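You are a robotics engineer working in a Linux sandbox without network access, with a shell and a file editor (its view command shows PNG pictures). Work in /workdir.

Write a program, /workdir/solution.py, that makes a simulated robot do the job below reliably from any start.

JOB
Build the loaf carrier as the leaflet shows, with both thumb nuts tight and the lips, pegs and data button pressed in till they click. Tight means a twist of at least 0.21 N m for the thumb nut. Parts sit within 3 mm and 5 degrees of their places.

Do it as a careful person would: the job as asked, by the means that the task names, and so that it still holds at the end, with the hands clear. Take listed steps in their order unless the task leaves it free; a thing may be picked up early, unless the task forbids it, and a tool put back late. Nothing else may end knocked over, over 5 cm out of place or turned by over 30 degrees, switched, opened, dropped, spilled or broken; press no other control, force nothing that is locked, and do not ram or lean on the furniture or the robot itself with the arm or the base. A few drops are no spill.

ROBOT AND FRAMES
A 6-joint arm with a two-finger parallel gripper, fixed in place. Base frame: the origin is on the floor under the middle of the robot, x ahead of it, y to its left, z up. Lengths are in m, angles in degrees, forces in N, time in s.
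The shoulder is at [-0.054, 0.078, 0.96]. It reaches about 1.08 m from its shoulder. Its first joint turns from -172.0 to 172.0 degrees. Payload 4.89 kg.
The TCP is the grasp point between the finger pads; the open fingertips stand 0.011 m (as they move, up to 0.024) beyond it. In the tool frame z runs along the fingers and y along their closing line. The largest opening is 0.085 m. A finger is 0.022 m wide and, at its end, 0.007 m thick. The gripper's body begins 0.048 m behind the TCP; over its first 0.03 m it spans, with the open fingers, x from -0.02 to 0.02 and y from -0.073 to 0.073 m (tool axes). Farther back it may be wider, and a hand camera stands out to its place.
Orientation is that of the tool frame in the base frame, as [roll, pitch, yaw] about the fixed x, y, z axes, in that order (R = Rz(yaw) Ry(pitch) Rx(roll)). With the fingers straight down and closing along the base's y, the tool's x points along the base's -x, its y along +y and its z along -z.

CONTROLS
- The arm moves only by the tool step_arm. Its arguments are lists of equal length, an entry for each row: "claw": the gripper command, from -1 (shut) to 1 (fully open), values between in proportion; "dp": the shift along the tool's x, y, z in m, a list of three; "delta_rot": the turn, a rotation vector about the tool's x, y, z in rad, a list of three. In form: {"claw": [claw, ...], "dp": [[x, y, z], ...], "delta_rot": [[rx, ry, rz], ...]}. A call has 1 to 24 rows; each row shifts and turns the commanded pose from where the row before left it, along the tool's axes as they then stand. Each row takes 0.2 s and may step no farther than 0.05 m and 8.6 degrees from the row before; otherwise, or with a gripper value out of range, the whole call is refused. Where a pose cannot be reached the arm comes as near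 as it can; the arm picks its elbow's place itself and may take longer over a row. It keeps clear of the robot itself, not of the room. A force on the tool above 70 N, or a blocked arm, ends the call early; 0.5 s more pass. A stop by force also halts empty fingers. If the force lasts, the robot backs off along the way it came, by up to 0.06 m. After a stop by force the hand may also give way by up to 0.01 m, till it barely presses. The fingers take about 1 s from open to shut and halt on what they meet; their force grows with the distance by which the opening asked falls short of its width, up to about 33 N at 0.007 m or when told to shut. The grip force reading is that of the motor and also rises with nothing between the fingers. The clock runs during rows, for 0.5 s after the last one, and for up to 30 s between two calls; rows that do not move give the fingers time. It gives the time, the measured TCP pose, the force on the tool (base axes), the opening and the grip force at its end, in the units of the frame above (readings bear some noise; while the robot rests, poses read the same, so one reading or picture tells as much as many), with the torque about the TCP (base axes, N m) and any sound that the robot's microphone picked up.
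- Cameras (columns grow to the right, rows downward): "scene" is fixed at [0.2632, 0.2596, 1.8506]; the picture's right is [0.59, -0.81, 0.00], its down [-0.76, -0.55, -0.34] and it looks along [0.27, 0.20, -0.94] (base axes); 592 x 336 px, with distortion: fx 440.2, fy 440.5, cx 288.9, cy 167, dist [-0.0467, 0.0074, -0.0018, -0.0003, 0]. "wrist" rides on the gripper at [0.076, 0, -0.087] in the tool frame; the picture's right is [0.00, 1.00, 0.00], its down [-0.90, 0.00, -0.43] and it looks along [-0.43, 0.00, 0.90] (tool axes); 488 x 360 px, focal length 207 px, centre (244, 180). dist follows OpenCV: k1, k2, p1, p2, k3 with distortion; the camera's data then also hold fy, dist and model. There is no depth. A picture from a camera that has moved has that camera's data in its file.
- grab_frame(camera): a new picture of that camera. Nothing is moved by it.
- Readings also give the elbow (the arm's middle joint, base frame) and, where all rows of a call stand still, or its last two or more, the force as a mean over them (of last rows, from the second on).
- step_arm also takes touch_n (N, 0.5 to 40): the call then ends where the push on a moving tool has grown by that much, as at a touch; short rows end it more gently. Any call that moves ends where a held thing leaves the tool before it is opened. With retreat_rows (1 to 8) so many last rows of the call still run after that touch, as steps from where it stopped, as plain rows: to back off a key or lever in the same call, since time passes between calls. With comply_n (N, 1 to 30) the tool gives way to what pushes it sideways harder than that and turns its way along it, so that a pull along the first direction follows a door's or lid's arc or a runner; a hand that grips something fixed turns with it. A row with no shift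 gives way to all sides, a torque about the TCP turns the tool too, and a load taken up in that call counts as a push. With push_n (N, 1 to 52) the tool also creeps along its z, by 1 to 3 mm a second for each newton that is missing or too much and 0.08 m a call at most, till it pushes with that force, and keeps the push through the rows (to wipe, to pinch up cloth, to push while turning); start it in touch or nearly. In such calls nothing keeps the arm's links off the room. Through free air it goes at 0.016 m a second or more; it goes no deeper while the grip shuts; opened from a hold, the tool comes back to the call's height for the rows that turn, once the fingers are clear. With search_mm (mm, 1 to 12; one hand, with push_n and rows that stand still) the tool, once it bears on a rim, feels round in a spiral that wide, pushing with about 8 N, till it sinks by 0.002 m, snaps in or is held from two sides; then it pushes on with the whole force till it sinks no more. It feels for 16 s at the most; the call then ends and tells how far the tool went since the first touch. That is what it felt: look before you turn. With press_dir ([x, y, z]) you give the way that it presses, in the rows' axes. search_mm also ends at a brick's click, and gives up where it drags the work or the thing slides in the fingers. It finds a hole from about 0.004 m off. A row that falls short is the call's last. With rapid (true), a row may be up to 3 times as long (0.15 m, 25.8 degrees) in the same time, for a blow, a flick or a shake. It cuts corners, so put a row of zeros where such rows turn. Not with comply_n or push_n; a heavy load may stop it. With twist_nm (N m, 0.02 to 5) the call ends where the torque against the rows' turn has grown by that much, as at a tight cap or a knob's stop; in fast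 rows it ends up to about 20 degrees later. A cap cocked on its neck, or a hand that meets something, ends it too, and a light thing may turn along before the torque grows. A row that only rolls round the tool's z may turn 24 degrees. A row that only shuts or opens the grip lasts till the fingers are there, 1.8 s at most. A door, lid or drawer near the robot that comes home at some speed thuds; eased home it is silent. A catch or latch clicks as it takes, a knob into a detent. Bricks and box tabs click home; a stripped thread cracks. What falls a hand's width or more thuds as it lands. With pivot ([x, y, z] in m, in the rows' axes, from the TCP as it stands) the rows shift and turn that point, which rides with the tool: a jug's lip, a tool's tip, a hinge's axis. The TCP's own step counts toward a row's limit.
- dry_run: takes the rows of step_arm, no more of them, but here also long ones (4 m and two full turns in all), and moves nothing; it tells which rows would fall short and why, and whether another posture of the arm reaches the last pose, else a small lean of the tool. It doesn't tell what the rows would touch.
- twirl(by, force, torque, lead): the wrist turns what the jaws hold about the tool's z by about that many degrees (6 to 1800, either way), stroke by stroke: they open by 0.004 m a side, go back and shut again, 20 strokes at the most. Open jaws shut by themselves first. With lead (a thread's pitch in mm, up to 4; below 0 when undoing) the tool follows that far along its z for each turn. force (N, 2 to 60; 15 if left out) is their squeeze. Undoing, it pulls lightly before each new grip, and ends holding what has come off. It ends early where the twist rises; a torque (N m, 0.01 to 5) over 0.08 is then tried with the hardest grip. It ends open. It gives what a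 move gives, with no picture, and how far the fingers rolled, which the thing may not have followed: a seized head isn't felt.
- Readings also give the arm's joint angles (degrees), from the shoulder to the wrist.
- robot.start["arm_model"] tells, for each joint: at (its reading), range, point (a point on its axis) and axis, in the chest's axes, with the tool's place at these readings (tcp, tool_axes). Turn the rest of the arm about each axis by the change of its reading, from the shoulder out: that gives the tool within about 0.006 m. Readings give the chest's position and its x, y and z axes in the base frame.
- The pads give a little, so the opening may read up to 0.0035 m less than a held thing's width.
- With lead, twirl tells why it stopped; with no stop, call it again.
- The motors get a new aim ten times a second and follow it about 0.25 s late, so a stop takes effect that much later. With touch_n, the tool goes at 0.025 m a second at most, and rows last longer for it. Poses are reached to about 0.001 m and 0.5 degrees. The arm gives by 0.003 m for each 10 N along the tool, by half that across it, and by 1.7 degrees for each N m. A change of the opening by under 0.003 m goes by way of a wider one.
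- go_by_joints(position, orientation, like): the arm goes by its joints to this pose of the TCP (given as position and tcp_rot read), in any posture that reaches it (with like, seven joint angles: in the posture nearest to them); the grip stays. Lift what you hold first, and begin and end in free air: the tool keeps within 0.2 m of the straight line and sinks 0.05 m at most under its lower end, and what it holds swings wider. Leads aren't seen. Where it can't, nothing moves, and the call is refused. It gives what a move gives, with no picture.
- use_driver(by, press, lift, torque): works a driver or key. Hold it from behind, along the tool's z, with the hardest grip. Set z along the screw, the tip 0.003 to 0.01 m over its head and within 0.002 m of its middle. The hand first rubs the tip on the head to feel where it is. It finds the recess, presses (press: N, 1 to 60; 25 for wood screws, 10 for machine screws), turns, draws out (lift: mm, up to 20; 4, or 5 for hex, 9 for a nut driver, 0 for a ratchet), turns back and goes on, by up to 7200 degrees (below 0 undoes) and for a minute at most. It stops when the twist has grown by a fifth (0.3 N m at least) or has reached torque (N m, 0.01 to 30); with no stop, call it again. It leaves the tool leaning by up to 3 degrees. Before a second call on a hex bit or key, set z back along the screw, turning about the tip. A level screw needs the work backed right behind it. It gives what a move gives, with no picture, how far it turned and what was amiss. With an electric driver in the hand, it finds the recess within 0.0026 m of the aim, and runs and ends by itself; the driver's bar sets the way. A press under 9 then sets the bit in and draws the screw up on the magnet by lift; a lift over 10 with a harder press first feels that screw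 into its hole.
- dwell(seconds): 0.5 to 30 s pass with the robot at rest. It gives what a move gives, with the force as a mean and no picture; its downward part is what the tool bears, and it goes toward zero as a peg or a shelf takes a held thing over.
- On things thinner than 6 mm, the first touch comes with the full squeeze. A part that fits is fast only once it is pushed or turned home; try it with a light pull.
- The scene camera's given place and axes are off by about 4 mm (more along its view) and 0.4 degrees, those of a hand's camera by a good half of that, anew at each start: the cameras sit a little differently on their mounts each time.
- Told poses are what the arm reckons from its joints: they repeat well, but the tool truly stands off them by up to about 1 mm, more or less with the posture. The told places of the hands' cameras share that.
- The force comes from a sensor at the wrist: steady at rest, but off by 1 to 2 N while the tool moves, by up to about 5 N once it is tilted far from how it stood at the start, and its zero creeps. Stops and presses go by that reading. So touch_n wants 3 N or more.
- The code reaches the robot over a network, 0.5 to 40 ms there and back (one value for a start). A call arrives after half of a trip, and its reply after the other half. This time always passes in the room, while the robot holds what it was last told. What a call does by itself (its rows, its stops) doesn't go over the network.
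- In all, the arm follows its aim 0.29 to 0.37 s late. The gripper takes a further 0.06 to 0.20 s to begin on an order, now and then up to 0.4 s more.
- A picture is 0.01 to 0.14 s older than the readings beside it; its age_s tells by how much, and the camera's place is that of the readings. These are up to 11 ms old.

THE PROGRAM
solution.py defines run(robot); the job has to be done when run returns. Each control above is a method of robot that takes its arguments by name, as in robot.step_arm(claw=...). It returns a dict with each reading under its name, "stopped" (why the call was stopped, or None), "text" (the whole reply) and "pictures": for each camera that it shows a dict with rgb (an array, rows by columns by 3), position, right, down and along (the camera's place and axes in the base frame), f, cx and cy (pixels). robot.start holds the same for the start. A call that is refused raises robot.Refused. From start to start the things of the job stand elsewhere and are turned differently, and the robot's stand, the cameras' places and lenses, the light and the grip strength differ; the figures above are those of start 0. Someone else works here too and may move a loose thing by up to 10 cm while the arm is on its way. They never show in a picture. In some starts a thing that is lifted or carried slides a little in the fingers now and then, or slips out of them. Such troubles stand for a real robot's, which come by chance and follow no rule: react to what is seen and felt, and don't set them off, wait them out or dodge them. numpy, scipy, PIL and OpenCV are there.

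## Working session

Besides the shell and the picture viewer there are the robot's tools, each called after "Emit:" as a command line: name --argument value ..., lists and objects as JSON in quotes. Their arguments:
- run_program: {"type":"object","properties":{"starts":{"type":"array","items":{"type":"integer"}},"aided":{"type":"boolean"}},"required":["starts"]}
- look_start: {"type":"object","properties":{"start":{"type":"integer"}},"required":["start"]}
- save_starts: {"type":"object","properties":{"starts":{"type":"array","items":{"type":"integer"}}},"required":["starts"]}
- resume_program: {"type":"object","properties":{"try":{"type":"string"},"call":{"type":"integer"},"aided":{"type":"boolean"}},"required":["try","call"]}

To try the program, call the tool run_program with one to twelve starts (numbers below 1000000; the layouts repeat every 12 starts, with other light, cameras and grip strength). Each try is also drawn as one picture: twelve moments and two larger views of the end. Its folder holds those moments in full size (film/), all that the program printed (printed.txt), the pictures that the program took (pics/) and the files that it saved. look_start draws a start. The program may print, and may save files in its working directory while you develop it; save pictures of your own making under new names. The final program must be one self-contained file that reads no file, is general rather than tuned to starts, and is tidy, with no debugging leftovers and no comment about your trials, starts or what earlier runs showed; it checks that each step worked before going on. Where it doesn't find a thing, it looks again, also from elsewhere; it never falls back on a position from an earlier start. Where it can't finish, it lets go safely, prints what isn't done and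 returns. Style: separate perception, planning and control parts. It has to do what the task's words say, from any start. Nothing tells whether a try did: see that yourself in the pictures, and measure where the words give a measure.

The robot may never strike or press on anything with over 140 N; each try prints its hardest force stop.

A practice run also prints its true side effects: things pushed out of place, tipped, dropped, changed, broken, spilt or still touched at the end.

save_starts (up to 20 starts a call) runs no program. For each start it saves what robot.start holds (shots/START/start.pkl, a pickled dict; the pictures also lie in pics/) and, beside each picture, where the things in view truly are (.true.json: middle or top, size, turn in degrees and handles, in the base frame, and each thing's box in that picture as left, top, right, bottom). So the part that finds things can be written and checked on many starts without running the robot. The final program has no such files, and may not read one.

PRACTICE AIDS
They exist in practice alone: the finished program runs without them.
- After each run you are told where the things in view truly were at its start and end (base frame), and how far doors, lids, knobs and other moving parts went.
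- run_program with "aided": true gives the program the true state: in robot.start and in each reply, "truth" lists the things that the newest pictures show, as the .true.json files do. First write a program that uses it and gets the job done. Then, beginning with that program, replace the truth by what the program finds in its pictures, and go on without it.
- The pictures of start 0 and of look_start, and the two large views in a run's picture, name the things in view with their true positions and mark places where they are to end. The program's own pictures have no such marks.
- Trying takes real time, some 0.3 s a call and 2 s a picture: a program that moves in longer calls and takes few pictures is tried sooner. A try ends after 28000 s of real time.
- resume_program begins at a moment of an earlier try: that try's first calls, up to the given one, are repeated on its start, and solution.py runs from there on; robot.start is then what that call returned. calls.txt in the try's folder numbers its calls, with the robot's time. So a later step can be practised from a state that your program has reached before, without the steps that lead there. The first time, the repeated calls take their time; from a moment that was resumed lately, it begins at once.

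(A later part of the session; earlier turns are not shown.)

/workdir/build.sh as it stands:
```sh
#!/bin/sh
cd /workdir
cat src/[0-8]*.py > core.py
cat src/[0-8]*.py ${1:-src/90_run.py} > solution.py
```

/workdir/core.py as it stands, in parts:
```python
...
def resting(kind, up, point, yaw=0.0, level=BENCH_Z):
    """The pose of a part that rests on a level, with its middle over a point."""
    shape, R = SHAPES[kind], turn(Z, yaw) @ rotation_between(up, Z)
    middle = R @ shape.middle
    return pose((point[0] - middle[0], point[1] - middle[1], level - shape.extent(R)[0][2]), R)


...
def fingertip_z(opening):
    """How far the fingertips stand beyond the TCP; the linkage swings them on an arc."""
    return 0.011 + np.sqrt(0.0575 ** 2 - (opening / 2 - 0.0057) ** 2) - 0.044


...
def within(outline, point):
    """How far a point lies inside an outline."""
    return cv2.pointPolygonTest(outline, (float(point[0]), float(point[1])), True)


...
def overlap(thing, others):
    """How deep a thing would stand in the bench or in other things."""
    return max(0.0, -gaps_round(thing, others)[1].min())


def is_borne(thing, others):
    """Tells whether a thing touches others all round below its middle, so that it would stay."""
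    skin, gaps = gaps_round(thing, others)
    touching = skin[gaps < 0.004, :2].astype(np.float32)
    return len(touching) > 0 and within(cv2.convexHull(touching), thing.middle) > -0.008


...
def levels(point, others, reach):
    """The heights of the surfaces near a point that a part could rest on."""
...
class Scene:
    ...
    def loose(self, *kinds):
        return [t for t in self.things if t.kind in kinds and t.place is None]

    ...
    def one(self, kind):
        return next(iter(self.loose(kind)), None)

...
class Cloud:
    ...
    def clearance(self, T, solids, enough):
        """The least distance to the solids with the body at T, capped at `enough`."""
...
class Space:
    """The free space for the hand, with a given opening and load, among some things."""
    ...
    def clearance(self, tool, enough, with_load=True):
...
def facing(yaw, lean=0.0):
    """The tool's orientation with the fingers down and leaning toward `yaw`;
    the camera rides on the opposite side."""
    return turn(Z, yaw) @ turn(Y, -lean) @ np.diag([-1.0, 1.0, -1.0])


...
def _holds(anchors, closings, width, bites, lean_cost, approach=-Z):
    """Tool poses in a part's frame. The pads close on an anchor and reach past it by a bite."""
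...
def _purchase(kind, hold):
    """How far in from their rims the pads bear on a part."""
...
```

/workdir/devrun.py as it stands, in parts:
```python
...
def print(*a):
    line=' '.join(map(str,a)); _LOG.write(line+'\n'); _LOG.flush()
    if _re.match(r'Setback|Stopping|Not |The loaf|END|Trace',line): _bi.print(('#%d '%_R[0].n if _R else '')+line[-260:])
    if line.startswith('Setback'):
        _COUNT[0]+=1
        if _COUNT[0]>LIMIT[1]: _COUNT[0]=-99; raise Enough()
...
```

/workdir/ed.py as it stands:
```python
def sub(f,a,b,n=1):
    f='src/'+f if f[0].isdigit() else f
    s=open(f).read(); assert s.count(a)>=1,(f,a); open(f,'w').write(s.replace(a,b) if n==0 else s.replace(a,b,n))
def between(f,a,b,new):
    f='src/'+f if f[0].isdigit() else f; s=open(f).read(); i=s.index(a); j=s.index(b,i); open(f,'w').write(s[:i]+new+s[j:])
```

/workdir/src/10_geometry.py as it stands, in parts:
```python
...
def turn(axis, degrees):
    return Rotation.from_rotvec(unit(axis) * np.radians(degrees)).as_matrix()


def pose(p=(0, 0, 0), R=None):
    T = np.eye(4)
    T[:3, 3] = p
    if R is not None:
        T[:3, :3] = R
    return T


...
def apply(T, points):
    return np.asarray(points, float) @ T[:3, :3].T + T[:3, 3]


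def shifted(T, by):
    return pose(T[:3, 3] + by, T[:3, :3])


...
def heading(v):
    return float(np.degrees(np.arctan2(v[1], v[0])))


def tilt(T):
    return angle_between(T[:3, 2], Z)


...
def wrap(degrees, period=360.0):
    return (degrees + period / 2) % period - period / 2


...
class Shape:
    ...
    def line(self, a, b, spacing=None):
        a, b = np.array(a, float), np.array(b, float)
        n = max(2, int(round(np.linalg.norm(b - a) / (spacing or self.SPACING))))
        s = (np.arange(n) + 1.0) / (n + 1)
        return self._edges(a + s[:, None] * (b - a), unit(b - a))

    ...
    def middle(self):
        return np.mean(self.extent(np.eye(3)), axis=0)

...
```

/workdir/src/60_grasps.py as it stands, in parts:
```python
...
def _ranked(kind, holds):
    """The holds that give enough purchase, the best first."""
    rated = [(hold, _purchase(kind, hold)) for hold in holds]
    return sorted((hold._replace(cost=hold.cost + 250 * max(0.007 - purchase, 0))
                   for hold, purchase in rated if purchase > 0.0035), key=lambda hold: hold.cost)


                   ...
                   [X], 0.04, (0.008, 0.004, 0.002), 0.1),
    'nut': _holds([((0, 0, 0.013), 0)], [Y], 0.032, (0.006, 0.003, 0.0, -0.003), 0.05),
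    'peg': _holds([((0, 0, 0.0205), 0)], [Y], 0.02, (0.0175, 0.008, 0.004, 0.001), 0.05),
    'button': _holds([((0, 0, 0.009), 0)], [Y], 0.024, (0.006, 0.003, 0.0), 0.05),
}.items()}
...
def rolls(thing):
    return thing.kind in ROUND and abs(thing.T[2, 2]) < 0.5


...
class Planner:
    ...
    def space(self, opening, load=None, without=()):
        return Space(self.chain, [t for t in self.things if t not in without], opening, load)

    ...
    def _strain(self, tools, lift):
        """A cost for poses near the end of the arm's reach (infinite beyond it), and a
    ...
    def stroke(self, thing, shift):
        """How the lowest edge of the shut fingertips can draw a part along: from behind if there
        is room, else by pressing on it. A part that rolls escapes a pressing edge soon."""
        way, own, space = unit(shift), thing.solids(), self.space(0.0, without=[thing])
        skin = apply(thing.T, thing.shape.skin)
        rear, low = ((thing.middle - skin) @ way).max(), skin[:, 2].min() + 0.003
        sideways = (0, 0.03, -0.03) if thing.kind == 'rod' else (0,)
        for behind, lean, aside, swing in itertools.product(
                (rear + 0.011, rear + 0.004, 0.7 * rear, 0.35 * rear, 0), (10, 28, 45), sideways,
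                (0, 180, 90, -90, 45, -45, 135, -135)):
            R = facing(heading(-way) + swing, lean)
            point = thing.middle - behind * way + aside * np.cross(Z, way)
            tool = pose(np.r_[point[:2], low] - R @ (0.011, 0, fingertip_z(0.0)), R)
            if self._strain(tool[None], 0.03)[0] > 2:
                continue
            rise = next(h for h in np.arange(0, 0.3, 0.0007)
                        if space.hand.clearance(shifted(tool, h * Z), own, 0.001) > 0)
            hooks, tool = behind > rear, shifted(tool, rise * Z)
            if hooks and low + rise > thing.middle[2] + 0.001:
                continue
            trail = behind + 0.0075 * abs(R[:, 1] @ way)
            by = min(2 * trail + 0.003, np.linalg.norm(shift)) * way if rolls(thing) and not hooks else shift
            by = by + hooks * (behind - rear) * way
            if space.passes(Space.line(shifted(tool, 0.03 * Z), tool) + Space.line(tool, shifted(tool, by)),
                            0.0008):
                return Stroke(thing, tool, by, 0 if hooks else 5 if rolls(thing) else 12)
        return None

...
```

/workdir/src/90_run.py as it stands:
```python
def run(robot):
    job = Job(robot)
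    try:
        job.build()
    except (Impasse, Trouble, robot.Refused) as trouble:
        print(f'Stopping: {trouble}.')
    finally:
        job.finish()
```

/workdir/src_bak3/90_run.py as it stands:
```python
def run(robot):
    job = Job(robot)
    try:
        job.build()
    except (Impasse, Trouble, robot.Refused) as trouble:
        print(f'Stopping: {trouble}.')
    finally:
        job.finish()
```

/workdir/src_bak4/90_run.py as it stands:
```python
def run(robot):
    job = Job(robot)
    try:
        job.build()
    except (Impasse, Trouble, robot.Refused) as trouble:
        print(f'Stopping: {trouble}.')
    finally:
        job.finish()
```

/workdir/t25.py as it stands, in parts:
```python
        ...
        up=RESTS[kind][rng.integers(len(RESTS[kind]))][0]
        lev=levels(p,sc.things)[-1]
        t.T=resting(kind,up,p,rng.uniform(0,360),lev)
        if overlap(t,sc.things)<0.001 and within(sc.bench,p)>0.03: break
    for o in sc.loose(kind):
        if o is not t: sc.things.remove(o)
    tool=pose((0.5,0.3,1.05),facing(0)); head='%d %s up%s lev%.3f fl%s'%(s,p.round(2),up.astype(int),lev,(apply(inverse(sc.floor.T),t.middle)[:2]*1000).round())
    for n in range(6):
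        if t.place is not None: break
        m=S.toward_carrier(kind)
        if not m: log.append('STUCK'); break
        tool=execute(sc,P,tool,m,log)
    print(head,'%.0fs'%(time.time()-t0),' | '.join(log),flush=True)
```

```bash
cd /workdir; grep -h "CARRY \(nut\|peg\)" runs/021_start{13,20,21}/log.txt | cut -c1-130; python3 - <<'E'
from core import *
import core
for kind,anchor,w,bs in (('nut',0.013,0.032,(0.006,0.003,0,-0.003)),('peg',0.0205,0.02,(0.0175,0.008,0.004,0.001)),('button',0.009,0.024,(0.006,0.003,0))):
    H=core._holds([((0,0,anchor),0)],[Y],w,bs,0.05)
    print(kind)
    for i in range(0,len(H),len(bs)):
        if H[i].tool[0,2]>=0: print('  lean %.0f'%H[i].lean,[round(core._purchase(kind,h)*1000,1) for h in H[i:i+len(bs)]])
E
```

```text
== t639 #369 CARRY nut [ 703.1 -106.4  739.2] [ 0.  -0.  -0.4] m0.82 -> floor cost 0.0 lean 0 open 48
== t841 #400 CARRY nut [863.9  32.8 739.3] [-0. -0.  0.] m0.81 -> floor cost 1.6 lean 0 open 48
== t1100 #460 CARRY peg [ 619.6 -106.5  746.9] [-0.  0. -0.] m0.84 -> floor cost 0.0 lean 0 open 36
== t1128 #477 CARRY peg [818.9  66.7 749.8] [-0.3 90.  16.5] m0.66 -> bench cost 7.5 lean 90 open 36
== t1153 #493 CARRY peg [ 814.  -152.9  750. ] [  3.6  90.  -86.1] m0.75 -> floor cost 7.4 lean 45 open 36
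== t144 #75 CARRY nut [525.7 334.3 755.4] [-0. -0. -6.] m0.77 -> bench cost 0.0 lean 0 open 48
== t219 #123 CARRY nut [450.1   8.8 759.1] [-180.    0.  180.] m0.59 -> bench cost 10.5 lean 150 open 48
== t743 #421 CARRY nut [557.7 -61.5 740. ] [ -0.  -0. -30.] m0.80 -> floor cost 0.0 lean 0 open 48
== t954 #452 CARRY nut [ 435.  -112.1  755.6] [ -2.9 -90.  -88.2] m0.69 -> bench cost 2.1 lean 35 open 48
== t981 #469 CARRY nut [ 558.2 -101.7  740. ] [  0.  -0. -30.] m0.71 -> floor cost 1.8 lean 0 open 48
== t1215 #517 CARRY peg [535.9 269.8 747. ] [-0. -0.  0.] m0.72 -> floor cost 0.0 lean 0 open 36
== t1241 #534 CARRY peg [742.4 340.8 747.3] [-0.  0. -3.] m0.69 -> floor cost 3.7 lean 15 open 36
== t175 #92 CARRY peg [ 382.1 -285.4  749.7] [  0. -90.   0.] m0.71 -> rod rack cost 7.7 lean 70 open 36
== t220 #111 CARRY peg [ 700.  -407.7  750. ] [ 179.9  -90.  -180. ] m0.70 -> rod rack cost 7.4 lean 45 open 36
== t638 #355 CARRY nut [ 700.7 -115.6  740. ] [ 0.  -0.   0.4] m0.75 -> floor cost 0.0 lean 0 open 48
== t842 #385 CARRY nut [ 625.6 -122.1  739.9] [ 0.   0.  -0.1] m0.67 -> bench cost 1.4 lean 15 open 48
== t868 #402 CARRY nut [ 769.5 -246.9  740. ] [  0.   0. -30.] m0.77 -> floor cost 0.0 lean 0 open 48
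== t1091 #447 CARRY peg [ 492.2 -279.9  756. ] [  0.  -0. -75.] m0.76 -> floor cost 0.0 lean 0 open 36
== t1119 #464 CARRY peg [ 494.8 -364.2  747.3] [ 0. -0.  0.] m0.74 -> floor cost 0.0 lean 0 open 36
nut
  lean 0 [np.float64(11.0), np.float64(8.0), np.float64(6.0), np.float64(2.0)]
  lean 7 [np.float64(11.0), np.float64(9.0), np.float64(6.0), np.float64(3.0)]
  lean 15 [np.float64(10.0), np.float64(8.0), np.float64(5.0), np.float64(2.0)]
  lean 25 [np.float64(10.0), np.float64(8.0), np.float64(5.0), np.float64(2.0)]
  lean 35 [np.float64(9.0), np.float64(8.0), np.float64(5.0), np.float64(2.0)]
  lean 45 [np.float64(9.0), np.float64(7.0), np.float64(4.0), np.float64(1.0)]
  lean 55 [np.float64(8.0), np.float64(7.0), np.float64(4.0), np.float64(1.0)]
  lean 70 [np.float64(8.0), np.float64(6.0), np.float64(3.0), np.float64(0.0)]
  lean 90 [np.float64(7.0), np.float64(4.0), np.float64(1.0), np.float64(0.0)]
  lean 120 [np.float64(8.0), np.float64(6.0), np.float64(3.0), np.float64(0.0)]
  lean 135 [np.float64(9.0), np.float64(7.0), np.float64(4.0), np.float64(1.0)]
  lean 150 [np.float64(10.0), np.float64(8.0), np.float64(5.0), np.float64(2.0)]
peg
  lean 0 [np.float64(11.0), np.float64(11.0), np.float64(8.0), np.float64(5.0)]
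  lean 7 [np.float64(11.0), np.float64(11.0), np.float64(8.0), np.float64(5.0)]
  lean 15 [np.float64(11.0), np.float64(11.0), np.float64(8.0), np.float64(5.0)]
  lean 25 [np.float64(11.0), np.float64(11.0), np.float64(8.0), np.float64(5.0)]
  lean 35 [np.float64(11.0), np.float64(11.0), np.float64(8.0), np.float64(5.0)]
  lean 45 [np.float64(11.0), np.float64(11.0), np.float64(8.0), np.float64(5.0)]
  lean 55 [np.float64(11.0), np.float64(10.0), np.float64(8.0), np.float64(5.0)]
  lean 70 [np.float64(11.0), np.float64(10.0), np.float64(7.0), np.float64(4.0)]
  lean 90 [np.float64(11.0), np.float64(10.0), np.float64(6.0), np.float64(3.0)]
  lean 120 [np.float64(11.0), np.float64(10.0), np.float64(8.0), np.float64(5.0)]
  lean 135 [np.float64(11.0), np.float64(11.0), np.float64(9.0), np.float64(7.0)]
  lean 150 [np.float64(11.0), np.float64(11.0), np.float64(10.0), np.float64(7.0)]
button
  lean 0 [np.float64(11.0), np.float64(8.0), np.float64(5.0)]
  lean 7 [np.float64(11.0), np.float64(8.0), np.float64(5.0)]
  lean 15 [np.float64(11.0), np.float64(8.0), np.float64(5.0)]
  lean 25 [np.float64(11.0), np.float64(8.0), np.float64(5.0)]
  lean 35 [np.float64(10.0), np.float64(8.0), np.float64(5.0)]
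  lean 45 [np.float64(10.0), np.float64(8.0), np.float64(5.0)]
  lean 55 [np.float64(9.0), np.float64(7.0), np.float64(4.0)]
  lean 70 [np.float64(9.0), np.float64(7.0), np.float64(4.0)]
  lean 90 [np.float64(8.0), np.float64(5.0), np.float64(2.0)]
  lean 120 [np.float64(9.0), np.float64(7.0), np.float64(5.0)]
  lean 135 [np.float64(10.0), np.float64(8.0), np.float64(7.0)]
  lean 150 [np.float64(10.0), np.float64(9.0), np.float64(8.0)]
```

```bash
cd /workdir; cat > e1.py <<'E'
from ed import *
sub('60_grasps.py',"hold.cost + 250 * max(0.007 - purchase, 0))","hold.cost + 300 * max(0.006 - purchase, 0))")
sub('60_grasps.py',"if purchase > 0.0035)","if purchase > 0.0015)")
sub('60_grasps.py',"[Y], 0.032, (0.006, 0.003, 0.0, -0.003), 0.05)","[Y], 0.032, (0.006, 0.003, 0.0, -0.0015, -0.003), 0.05)")
sub('60_grasps.py',"[Y], 0.024, (0.006, 0.003, 0.0), 0.05)","[Y], 0.024, (0.006, 0.003, 0.0, -0.002), 0.05)")
s=open('t25.py').read()
s=s.replace("lev=levels(p,sc.things)[-1]","lev=levels(p,sc.things,0.012)[-1]")
s=s.replace("""        if not m: log.append('STUCK'); break
""","""        if not m:
            k=S.stroke(t); t.strokes+=1
            if not k: log.append('STUCK'); break
            by=k.shift/2 if rolls(t) and k.force else k.shift
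            t.T=shifted(t.T,by); log.append('rake%s f%d l%.0f'%((by[:2]*1000).round(),k.force,180-tilt(k.tool)))
            while not is_borne(t,sc.things) and t.middle[2]>0.745: t.T=shifted(t.T,-0.001*Z)
            continue
""").replace("for n in range(6)","for n in range(9)")
s=s.replace("""        if overlap(t,sc.things)<0.001 and within(sc.bench,p)>0.03: break
""","""        if overlap(t,sc.things)<0.001 and within(sc.bench,p)>0.03 and is_borne(t,sc.things):
            if len(sys.argv)<4: break
            way=turn(Z,heading(t.T[:3,2])+90 if rolls(t) else rng.uniform(0,360))@X*rng.choice([-1,1])
            for n in range(300):
                t.T=shifted(t.T,0.001*way)
                if overlap(t,sc.things)>0.0012: break
            t.T=shifted(t.T,-0.001*way); p=t.middle[:2]
            if n<299 and within(sc.bench,p)>0.03 and is_borne(t,sc.things): break
""")
open('t25.py','w').write(s)
E
python3 e1.py; ./build.sh devrun.py; (python3 t13.py 13 20 >/tmp/a.txt;  timeout 500 python3 t25.py rod 14 wall >> /tmp/a.txt 2>&1) & (timeout 250 python3 t25.py peg 10 wall > /tmp/b.txt 2>&1; timeout 280 python3 t25.py divider 10 wall >> /tmp/b.txt 2>&1); wait; cat /tmp/a.txt /tmp/b.txt | cut -c1-420
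```

```text
13 16s lip c0.2 l0 | lip c3.1 l15 | lip>bench c9.2 l35 | lip c0.2 l0 | DRAG [-80. -15.  -0.] c[ 0.048 10.57 ] spare [0.014 0.128] | h0.03 l30 | early | NOPARK | div c0.1 l0 | div c0.6 l15 | end c0.7 l35 | end>plate rack c4.8 l55 | end c0.4 l15 | rod c0.0 l0 | rod c0.0 l0 | rod c0.0 l0 | rod c0.0 l0 | rod c0.1 l0 | rod c0.1 l0 | rai c0.3 l0 | nut c0.0 l0 | nut c1.0 l0 | but c0.8 l0 | peg c0.0 l0 | peg>bench c7.6 l90 |
20 11s lip c1.7 l0 | lip c0.2 l0 | nut>bench c0.0 l0 | lip c0.3 l0 | DRAG [-46. -29.  -0.] c[0.041 5.636] spare [0.014 0.204] | h0.03 l30 | early | nut>bench c10.7 l150 | div c0.1 l0 | div c1.1 l45 | end c0.9 l45 | end>plate rack c9.1 l55 | end c0.6 l25 | rod c0.0 l0 | rod c0.0 l0 | rod c0.0 l0 | rod c0.0 l0 | rod c0.1 l0 | rod c0.2 l0 | rai c0.2 l0 | nut c0.0 l0 | nut>bench c1.5 l25 | nut c1.0 l0 | but c0.0 l0 | peg
12 [0.64 0.07] up[1 0 0] lev0.756 fl[ -28. -359.] 2s rod>rod rack c8.4 l55 | rod c0.0 l0
13 [0.76 0.07] up[1 0 0] lev0.756 fl[ -14. -312.] 2s rod>rod rack c8.4 l70 | rod c0.0 l0
14 [0.62 0.17] up[1 0 0] lev0.756 fl[ -34. -249.] 2s rod>rod rack c8.3 l70 | rod c0.0 l0
15 [0.56 0.06] up[1 0 0] lev0.756 fl[-164. -283.] 2s nut>bench c1.2 l0 | rod>rod rack c8.4 l55 | rod c0.0 l0
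16 [0.69 0.1 ] up[1 0 0] lev0.756 fl[ -58. -236.] 2s rod>rod rack c8.4 l55 | rod c0.1 l0
17 [0.75 0.37] up[1 0 0] lev0.756 fl[117. -73.] 1s rod>rod rack c5.5 l70 | rod c0.0 l0
18 [0.55 0.09] up[1 0 0] lev0.756 fl[-208. -254.] 2s nut>bench c0.2 l0 | rod>rod rack c8.4 l70 | rod c0.0 l0
19 [0.66 0.36] up[1 0 0] lev0.756 fl[  9. -17.] 3s rod>rod rack c11.8 l70 | rod c0.0 l0
20 [0.73 0.35] up[1 0 0] lev0.756 fl[ 109. -131.] 3s peg>rod rack c6.1 l35 | rod>rod rack c4.4 l70 | rod c0.0 l0
21 [ 0.51 -0.2 ] up[1 0 0] lev0.756 fl[ -73. -318.] 1s rod>rod rack c8.4 l70 | rod c0.0 l0
22 [0.53 0.14] up[1 0 0] lev0.756 fl[-117. -286.] 1s rod>rod rack c8.4 l55 | rod c0.0 l0
23 [ 0.46 -0.07] up[1 0 0] lev0.756 fl[-172. -441.] 1s rod c4.4 l25
12 [0.61 0.01] up[1 0 0] lev0.756 fl[ -60. -415.] 1s rod c2.9 l55
13 [0.75 0.1 ] up[1 0 0] lev0.756 fl[ -18. -283.] 6s rod>rod rack c8.4 l55 | rod c0.0 l0
12 [0.62 0.38] up[-1  0  0] lev0.756 fl[-26. -43.] 28s STUCK
13 [0.75 0.36] up[0 0 1] lev0.756 fl[ 31. -31.] 112s STUCK
14 [0.52 0.18] up[1 0 0] lev0.740 fl[-130. -242.] 10s peg>bench c12.6 l90 | peg>rod rack c7.8 l45 | peg c0.0 l0
15 [0.74 0.33] up[1 0 0] lev0.756 fl[ 31. -27.] 31s STUCK
16 [0.72 0.29] up[ 0  0 -1] lev0.756 fl[ -7. -50.] 27s STUCK
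17 [0.56 0.4 ] up[0 0 1] lev0.740 fl[-75. -30.] 2s peg c7.8 l45
12 [0.48 0.59] up[0 0 1] lev0.740 fl[-145.  172.] 2s div c0.1 l0
13 [0.69 0.42] up[0 1 0] lev0.756 fl[-8. 44.] 1s div c11.3 l45
14 [0.67 0.44] up[0 1 0] lev0.756 fl[31. 17.] 3s div>plate rack c8.8 l55 | div c0.1 l0
15 [0.62 0.59] up[0 1 0] lev0.740 fl[-78. 246.] 2s div>plate rack c8.9 l55 | div c0.1 l0
16 [0.69 0.78] up[0 0 1] lev0.756 fl[ 11. 431.] 3s div>plate rack c8.0 l35 | div c0.1 l0
17 [0.62 0.47] up[0 0 1] lev0.756 fl[-11.  36.] 1s div c0.1 l0
18 [0.63 0.48] up[0 0 1] lev0.772 fl[-56. 105.] 1s div c0.2 l0
19 [0.54 0.48] up[0 1 0] lev0.740 fl[-112.  108.] 2s div>plate rack c8.8 l55 | div c0.1 l0
20 [0.61 0.62] up[0 1 0] lev0.756 fl[ 20. 150.] 2s div>bench c10.6 l70 | div c0.0 l0
21 [0.56 0.02] up[0 0 1] lev0.756 fl[ -19. -102.] 0s div c0.1 l0
```

```bash
cd /workdir; cat > e1.py <<'E'
from ed import *
between('60_grasps.py',"        for behind, lean, aside, swing in itertools.product(","            rise = next(h for h",'''        swings = sorted(np.arange(-180, 180, 20), key=lambda a: abs(wrap(a, 180)))
        for behind, lean, aside, swing in itertools.product(
                (rear + 0.011, rear + 0.004, 0.7 * rear, 0.35 * rear, 0), (10, 28, 45, -35, -55),
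                sideways, swings):
            R = facing(heading(-way) + swing, lean)
            point = thing.middle - behind * way + aside * np.cross(Z, way)
            tool = pose(np.r_[point[:2], low] - R @ (0.011 * np.sign(lean), 0, fingertip_z(0.0)), R)
            if self._strain(tool[None], 0.03)[0] > 2 or space.clearance(shifted(tool, 0.03 * Z), 0.001) < 0.001:
                continue
''')
sub('60_grasps.py',"Space.line(shifted(tool, 0.03 * Z), tool) + Space.line(tool, shifted(tool, by)),","Space.line(shifted(tool, 0.025 * Z), tool) + Space.line(tool, shifted(tool, by)),")
s=open('t25.py').read()
s=s.replace("""    for o in sc.loose(kind):
        if o is not t""","""    if sys.argv[-1] in('leaflet','edge','front'):
        L=sc.one('leaflet') if sys.argv[-1]=='leaflet' else sc.floor; x={'leaflet':-0.0045,'edge':0.0725,'front':-0.0725}[sys.argv[-1]]
        p=apply(L.T,(x,rng.uniform(-0.14,0.14),0))[:2]; t.T=resting(kind,X,p,heading(L.T[:3,0])+90); lev=0.74
    for o in sc.loose(kind):
        if o is not t""")
open('t25.py','w').write(s)
E
python3 e1.py; ./build.sh devrun.py; grep -n "^def wrap" -A4 src/10_geometry.py; (timeout 550 python3 t25.py rod 6 leaflet > /tmp/a.txt 2>&1) & (timeout 200 python3 t25.py rod 3 edge > /tmp/b.txt 2>&1;timeout 100 python3 t25.py rod 2 front >> /tmp/b.txt 2>&1; timeout 250 python3 t25.py peg 5 wall >> /tmp/b.txt 2>&1); wait; cat /tmp/a.txt /tmp/b.txt | cut -c1-420
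```

```text
81:def wrap(degrees, period=360.0):
82-    return (degrees + period / 2) % period - period / 2
83-
84-
85-class Solids:
12 [0.81 0.41] up[1 0 0] lev0.740 fl[163. -32.] 19s rake[-6. -0.] f5 l45 | rake[-13.  -0.] f5 l10 | rod>rod rack c9.2 l70 | rod c0.0 l0
13 [0.89 0.2 ] up[1 0 0] lev0.740 fl[ 147. -211.] 15s rake[-12.   0.] f5 l45 | rod>rod rack c13.9 l70 | rod c0.0 l0
14 [0.82 0.57] up[1 0 0] lev0.740 fl[176. 150.] 14s rake[-10.  -0.] f5 l35 | rake[-12.  -1.] f5 l10 | rod>rod rack c8.7 l70 | rod c0.0 l0
15 [0.87 0.36] up[1 0 0] lev0.740 fl[165.  -1.] 11s rake[-12.  -1.] f5 l45 | rod>rod rack c13.9 l70 | rod c0.0 l0
16 [0.91 0.35] up[1 0 0] lev0.740 fl[185. -18.] 15s rake[-10.  -1.] f5 l35 | rake[-12.  -2.] f5 l10 | rod>rod rack c8.7 l70 | rod c0.0 l0
17 [0.81 0.49] up[1 0 0] lev0.740 fl[182.  40.] 16s rake[-8.  1.] f5 l28 | rake[-13.   2.] f5 l10 | rod>rod rack c8.8 l70 | rod c0.0 l0
12 [0.71 0.51] up[1 0 0] lev0.740 fl[72. 81.] 14s STUCK
13 [0.8  0.31] up[1 0 0] lev0.740 fl[ 72. -86.] 54s rake[5. 1.] f5 l10 | rake[5. 1.] f5 l10 | rake[5. 1.] f5 l10 | rake[-26.  -5.] f0 l10 | STUCK
14 [0.71 0.53] up[1 0 0] lev0.740 fl[ 72. 105.] 17s STUCK
12 [0.56 0.5 ] up[1 0 0] lev0.740 fl[-73.  81.] 74s rake[-5. -0.] f5 l10 | rake[-5. -0.] f5 l10 | rake[-5. -0.] f5 l10 | rake[26.  2.] f0 l10 | STUCK
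12 [0.62 0.38] up[-1  0  0] lev0.756 fl[-26. -43.] 32s STUCK
13 [0.75 0.36] up[0 0 1] lev0.756 fl[ 31. -31.] 113s STUCK
14 [0.52 0.18] up[1 0 0] lev0.740 fl[-130. -242.] 11s peg>bench c12.6 l90 | peg>rod rack c7.8 l45 | peg c0.0 l0
15 [0.74 0.33] up[1 0 0] lev0.756 fl[ 31. -27.] 33s STUCK
16 [0.72 0.29] up[ 0  0 -1] lev0.756 fl[ -7. -50.] 22s STUCK
```

```bash
cd /workdir; wc -l src/*; cat build.sh
```

```text
    13 src/00_head.py
   275 src/10_geometry.py
   250 src/20_parts.py
   322 src/30_fit.py
   491 src/40_find.py
   291 src/45_scene.py
   236 src/50_reach.py
   300 src/60_grasps.py
   223 src/65_strategy.py
   116 src/70_arm.py
   422 src/75_hand.py
   249 src/80_job.py
     8 src/90_run.py
  3196 total
#!/bin/sh
cd /workdir
cat src/[0-8]*.py > core.py
cat src/[0-8]*.py ${1:-src/90_run.py} > solution.py
```

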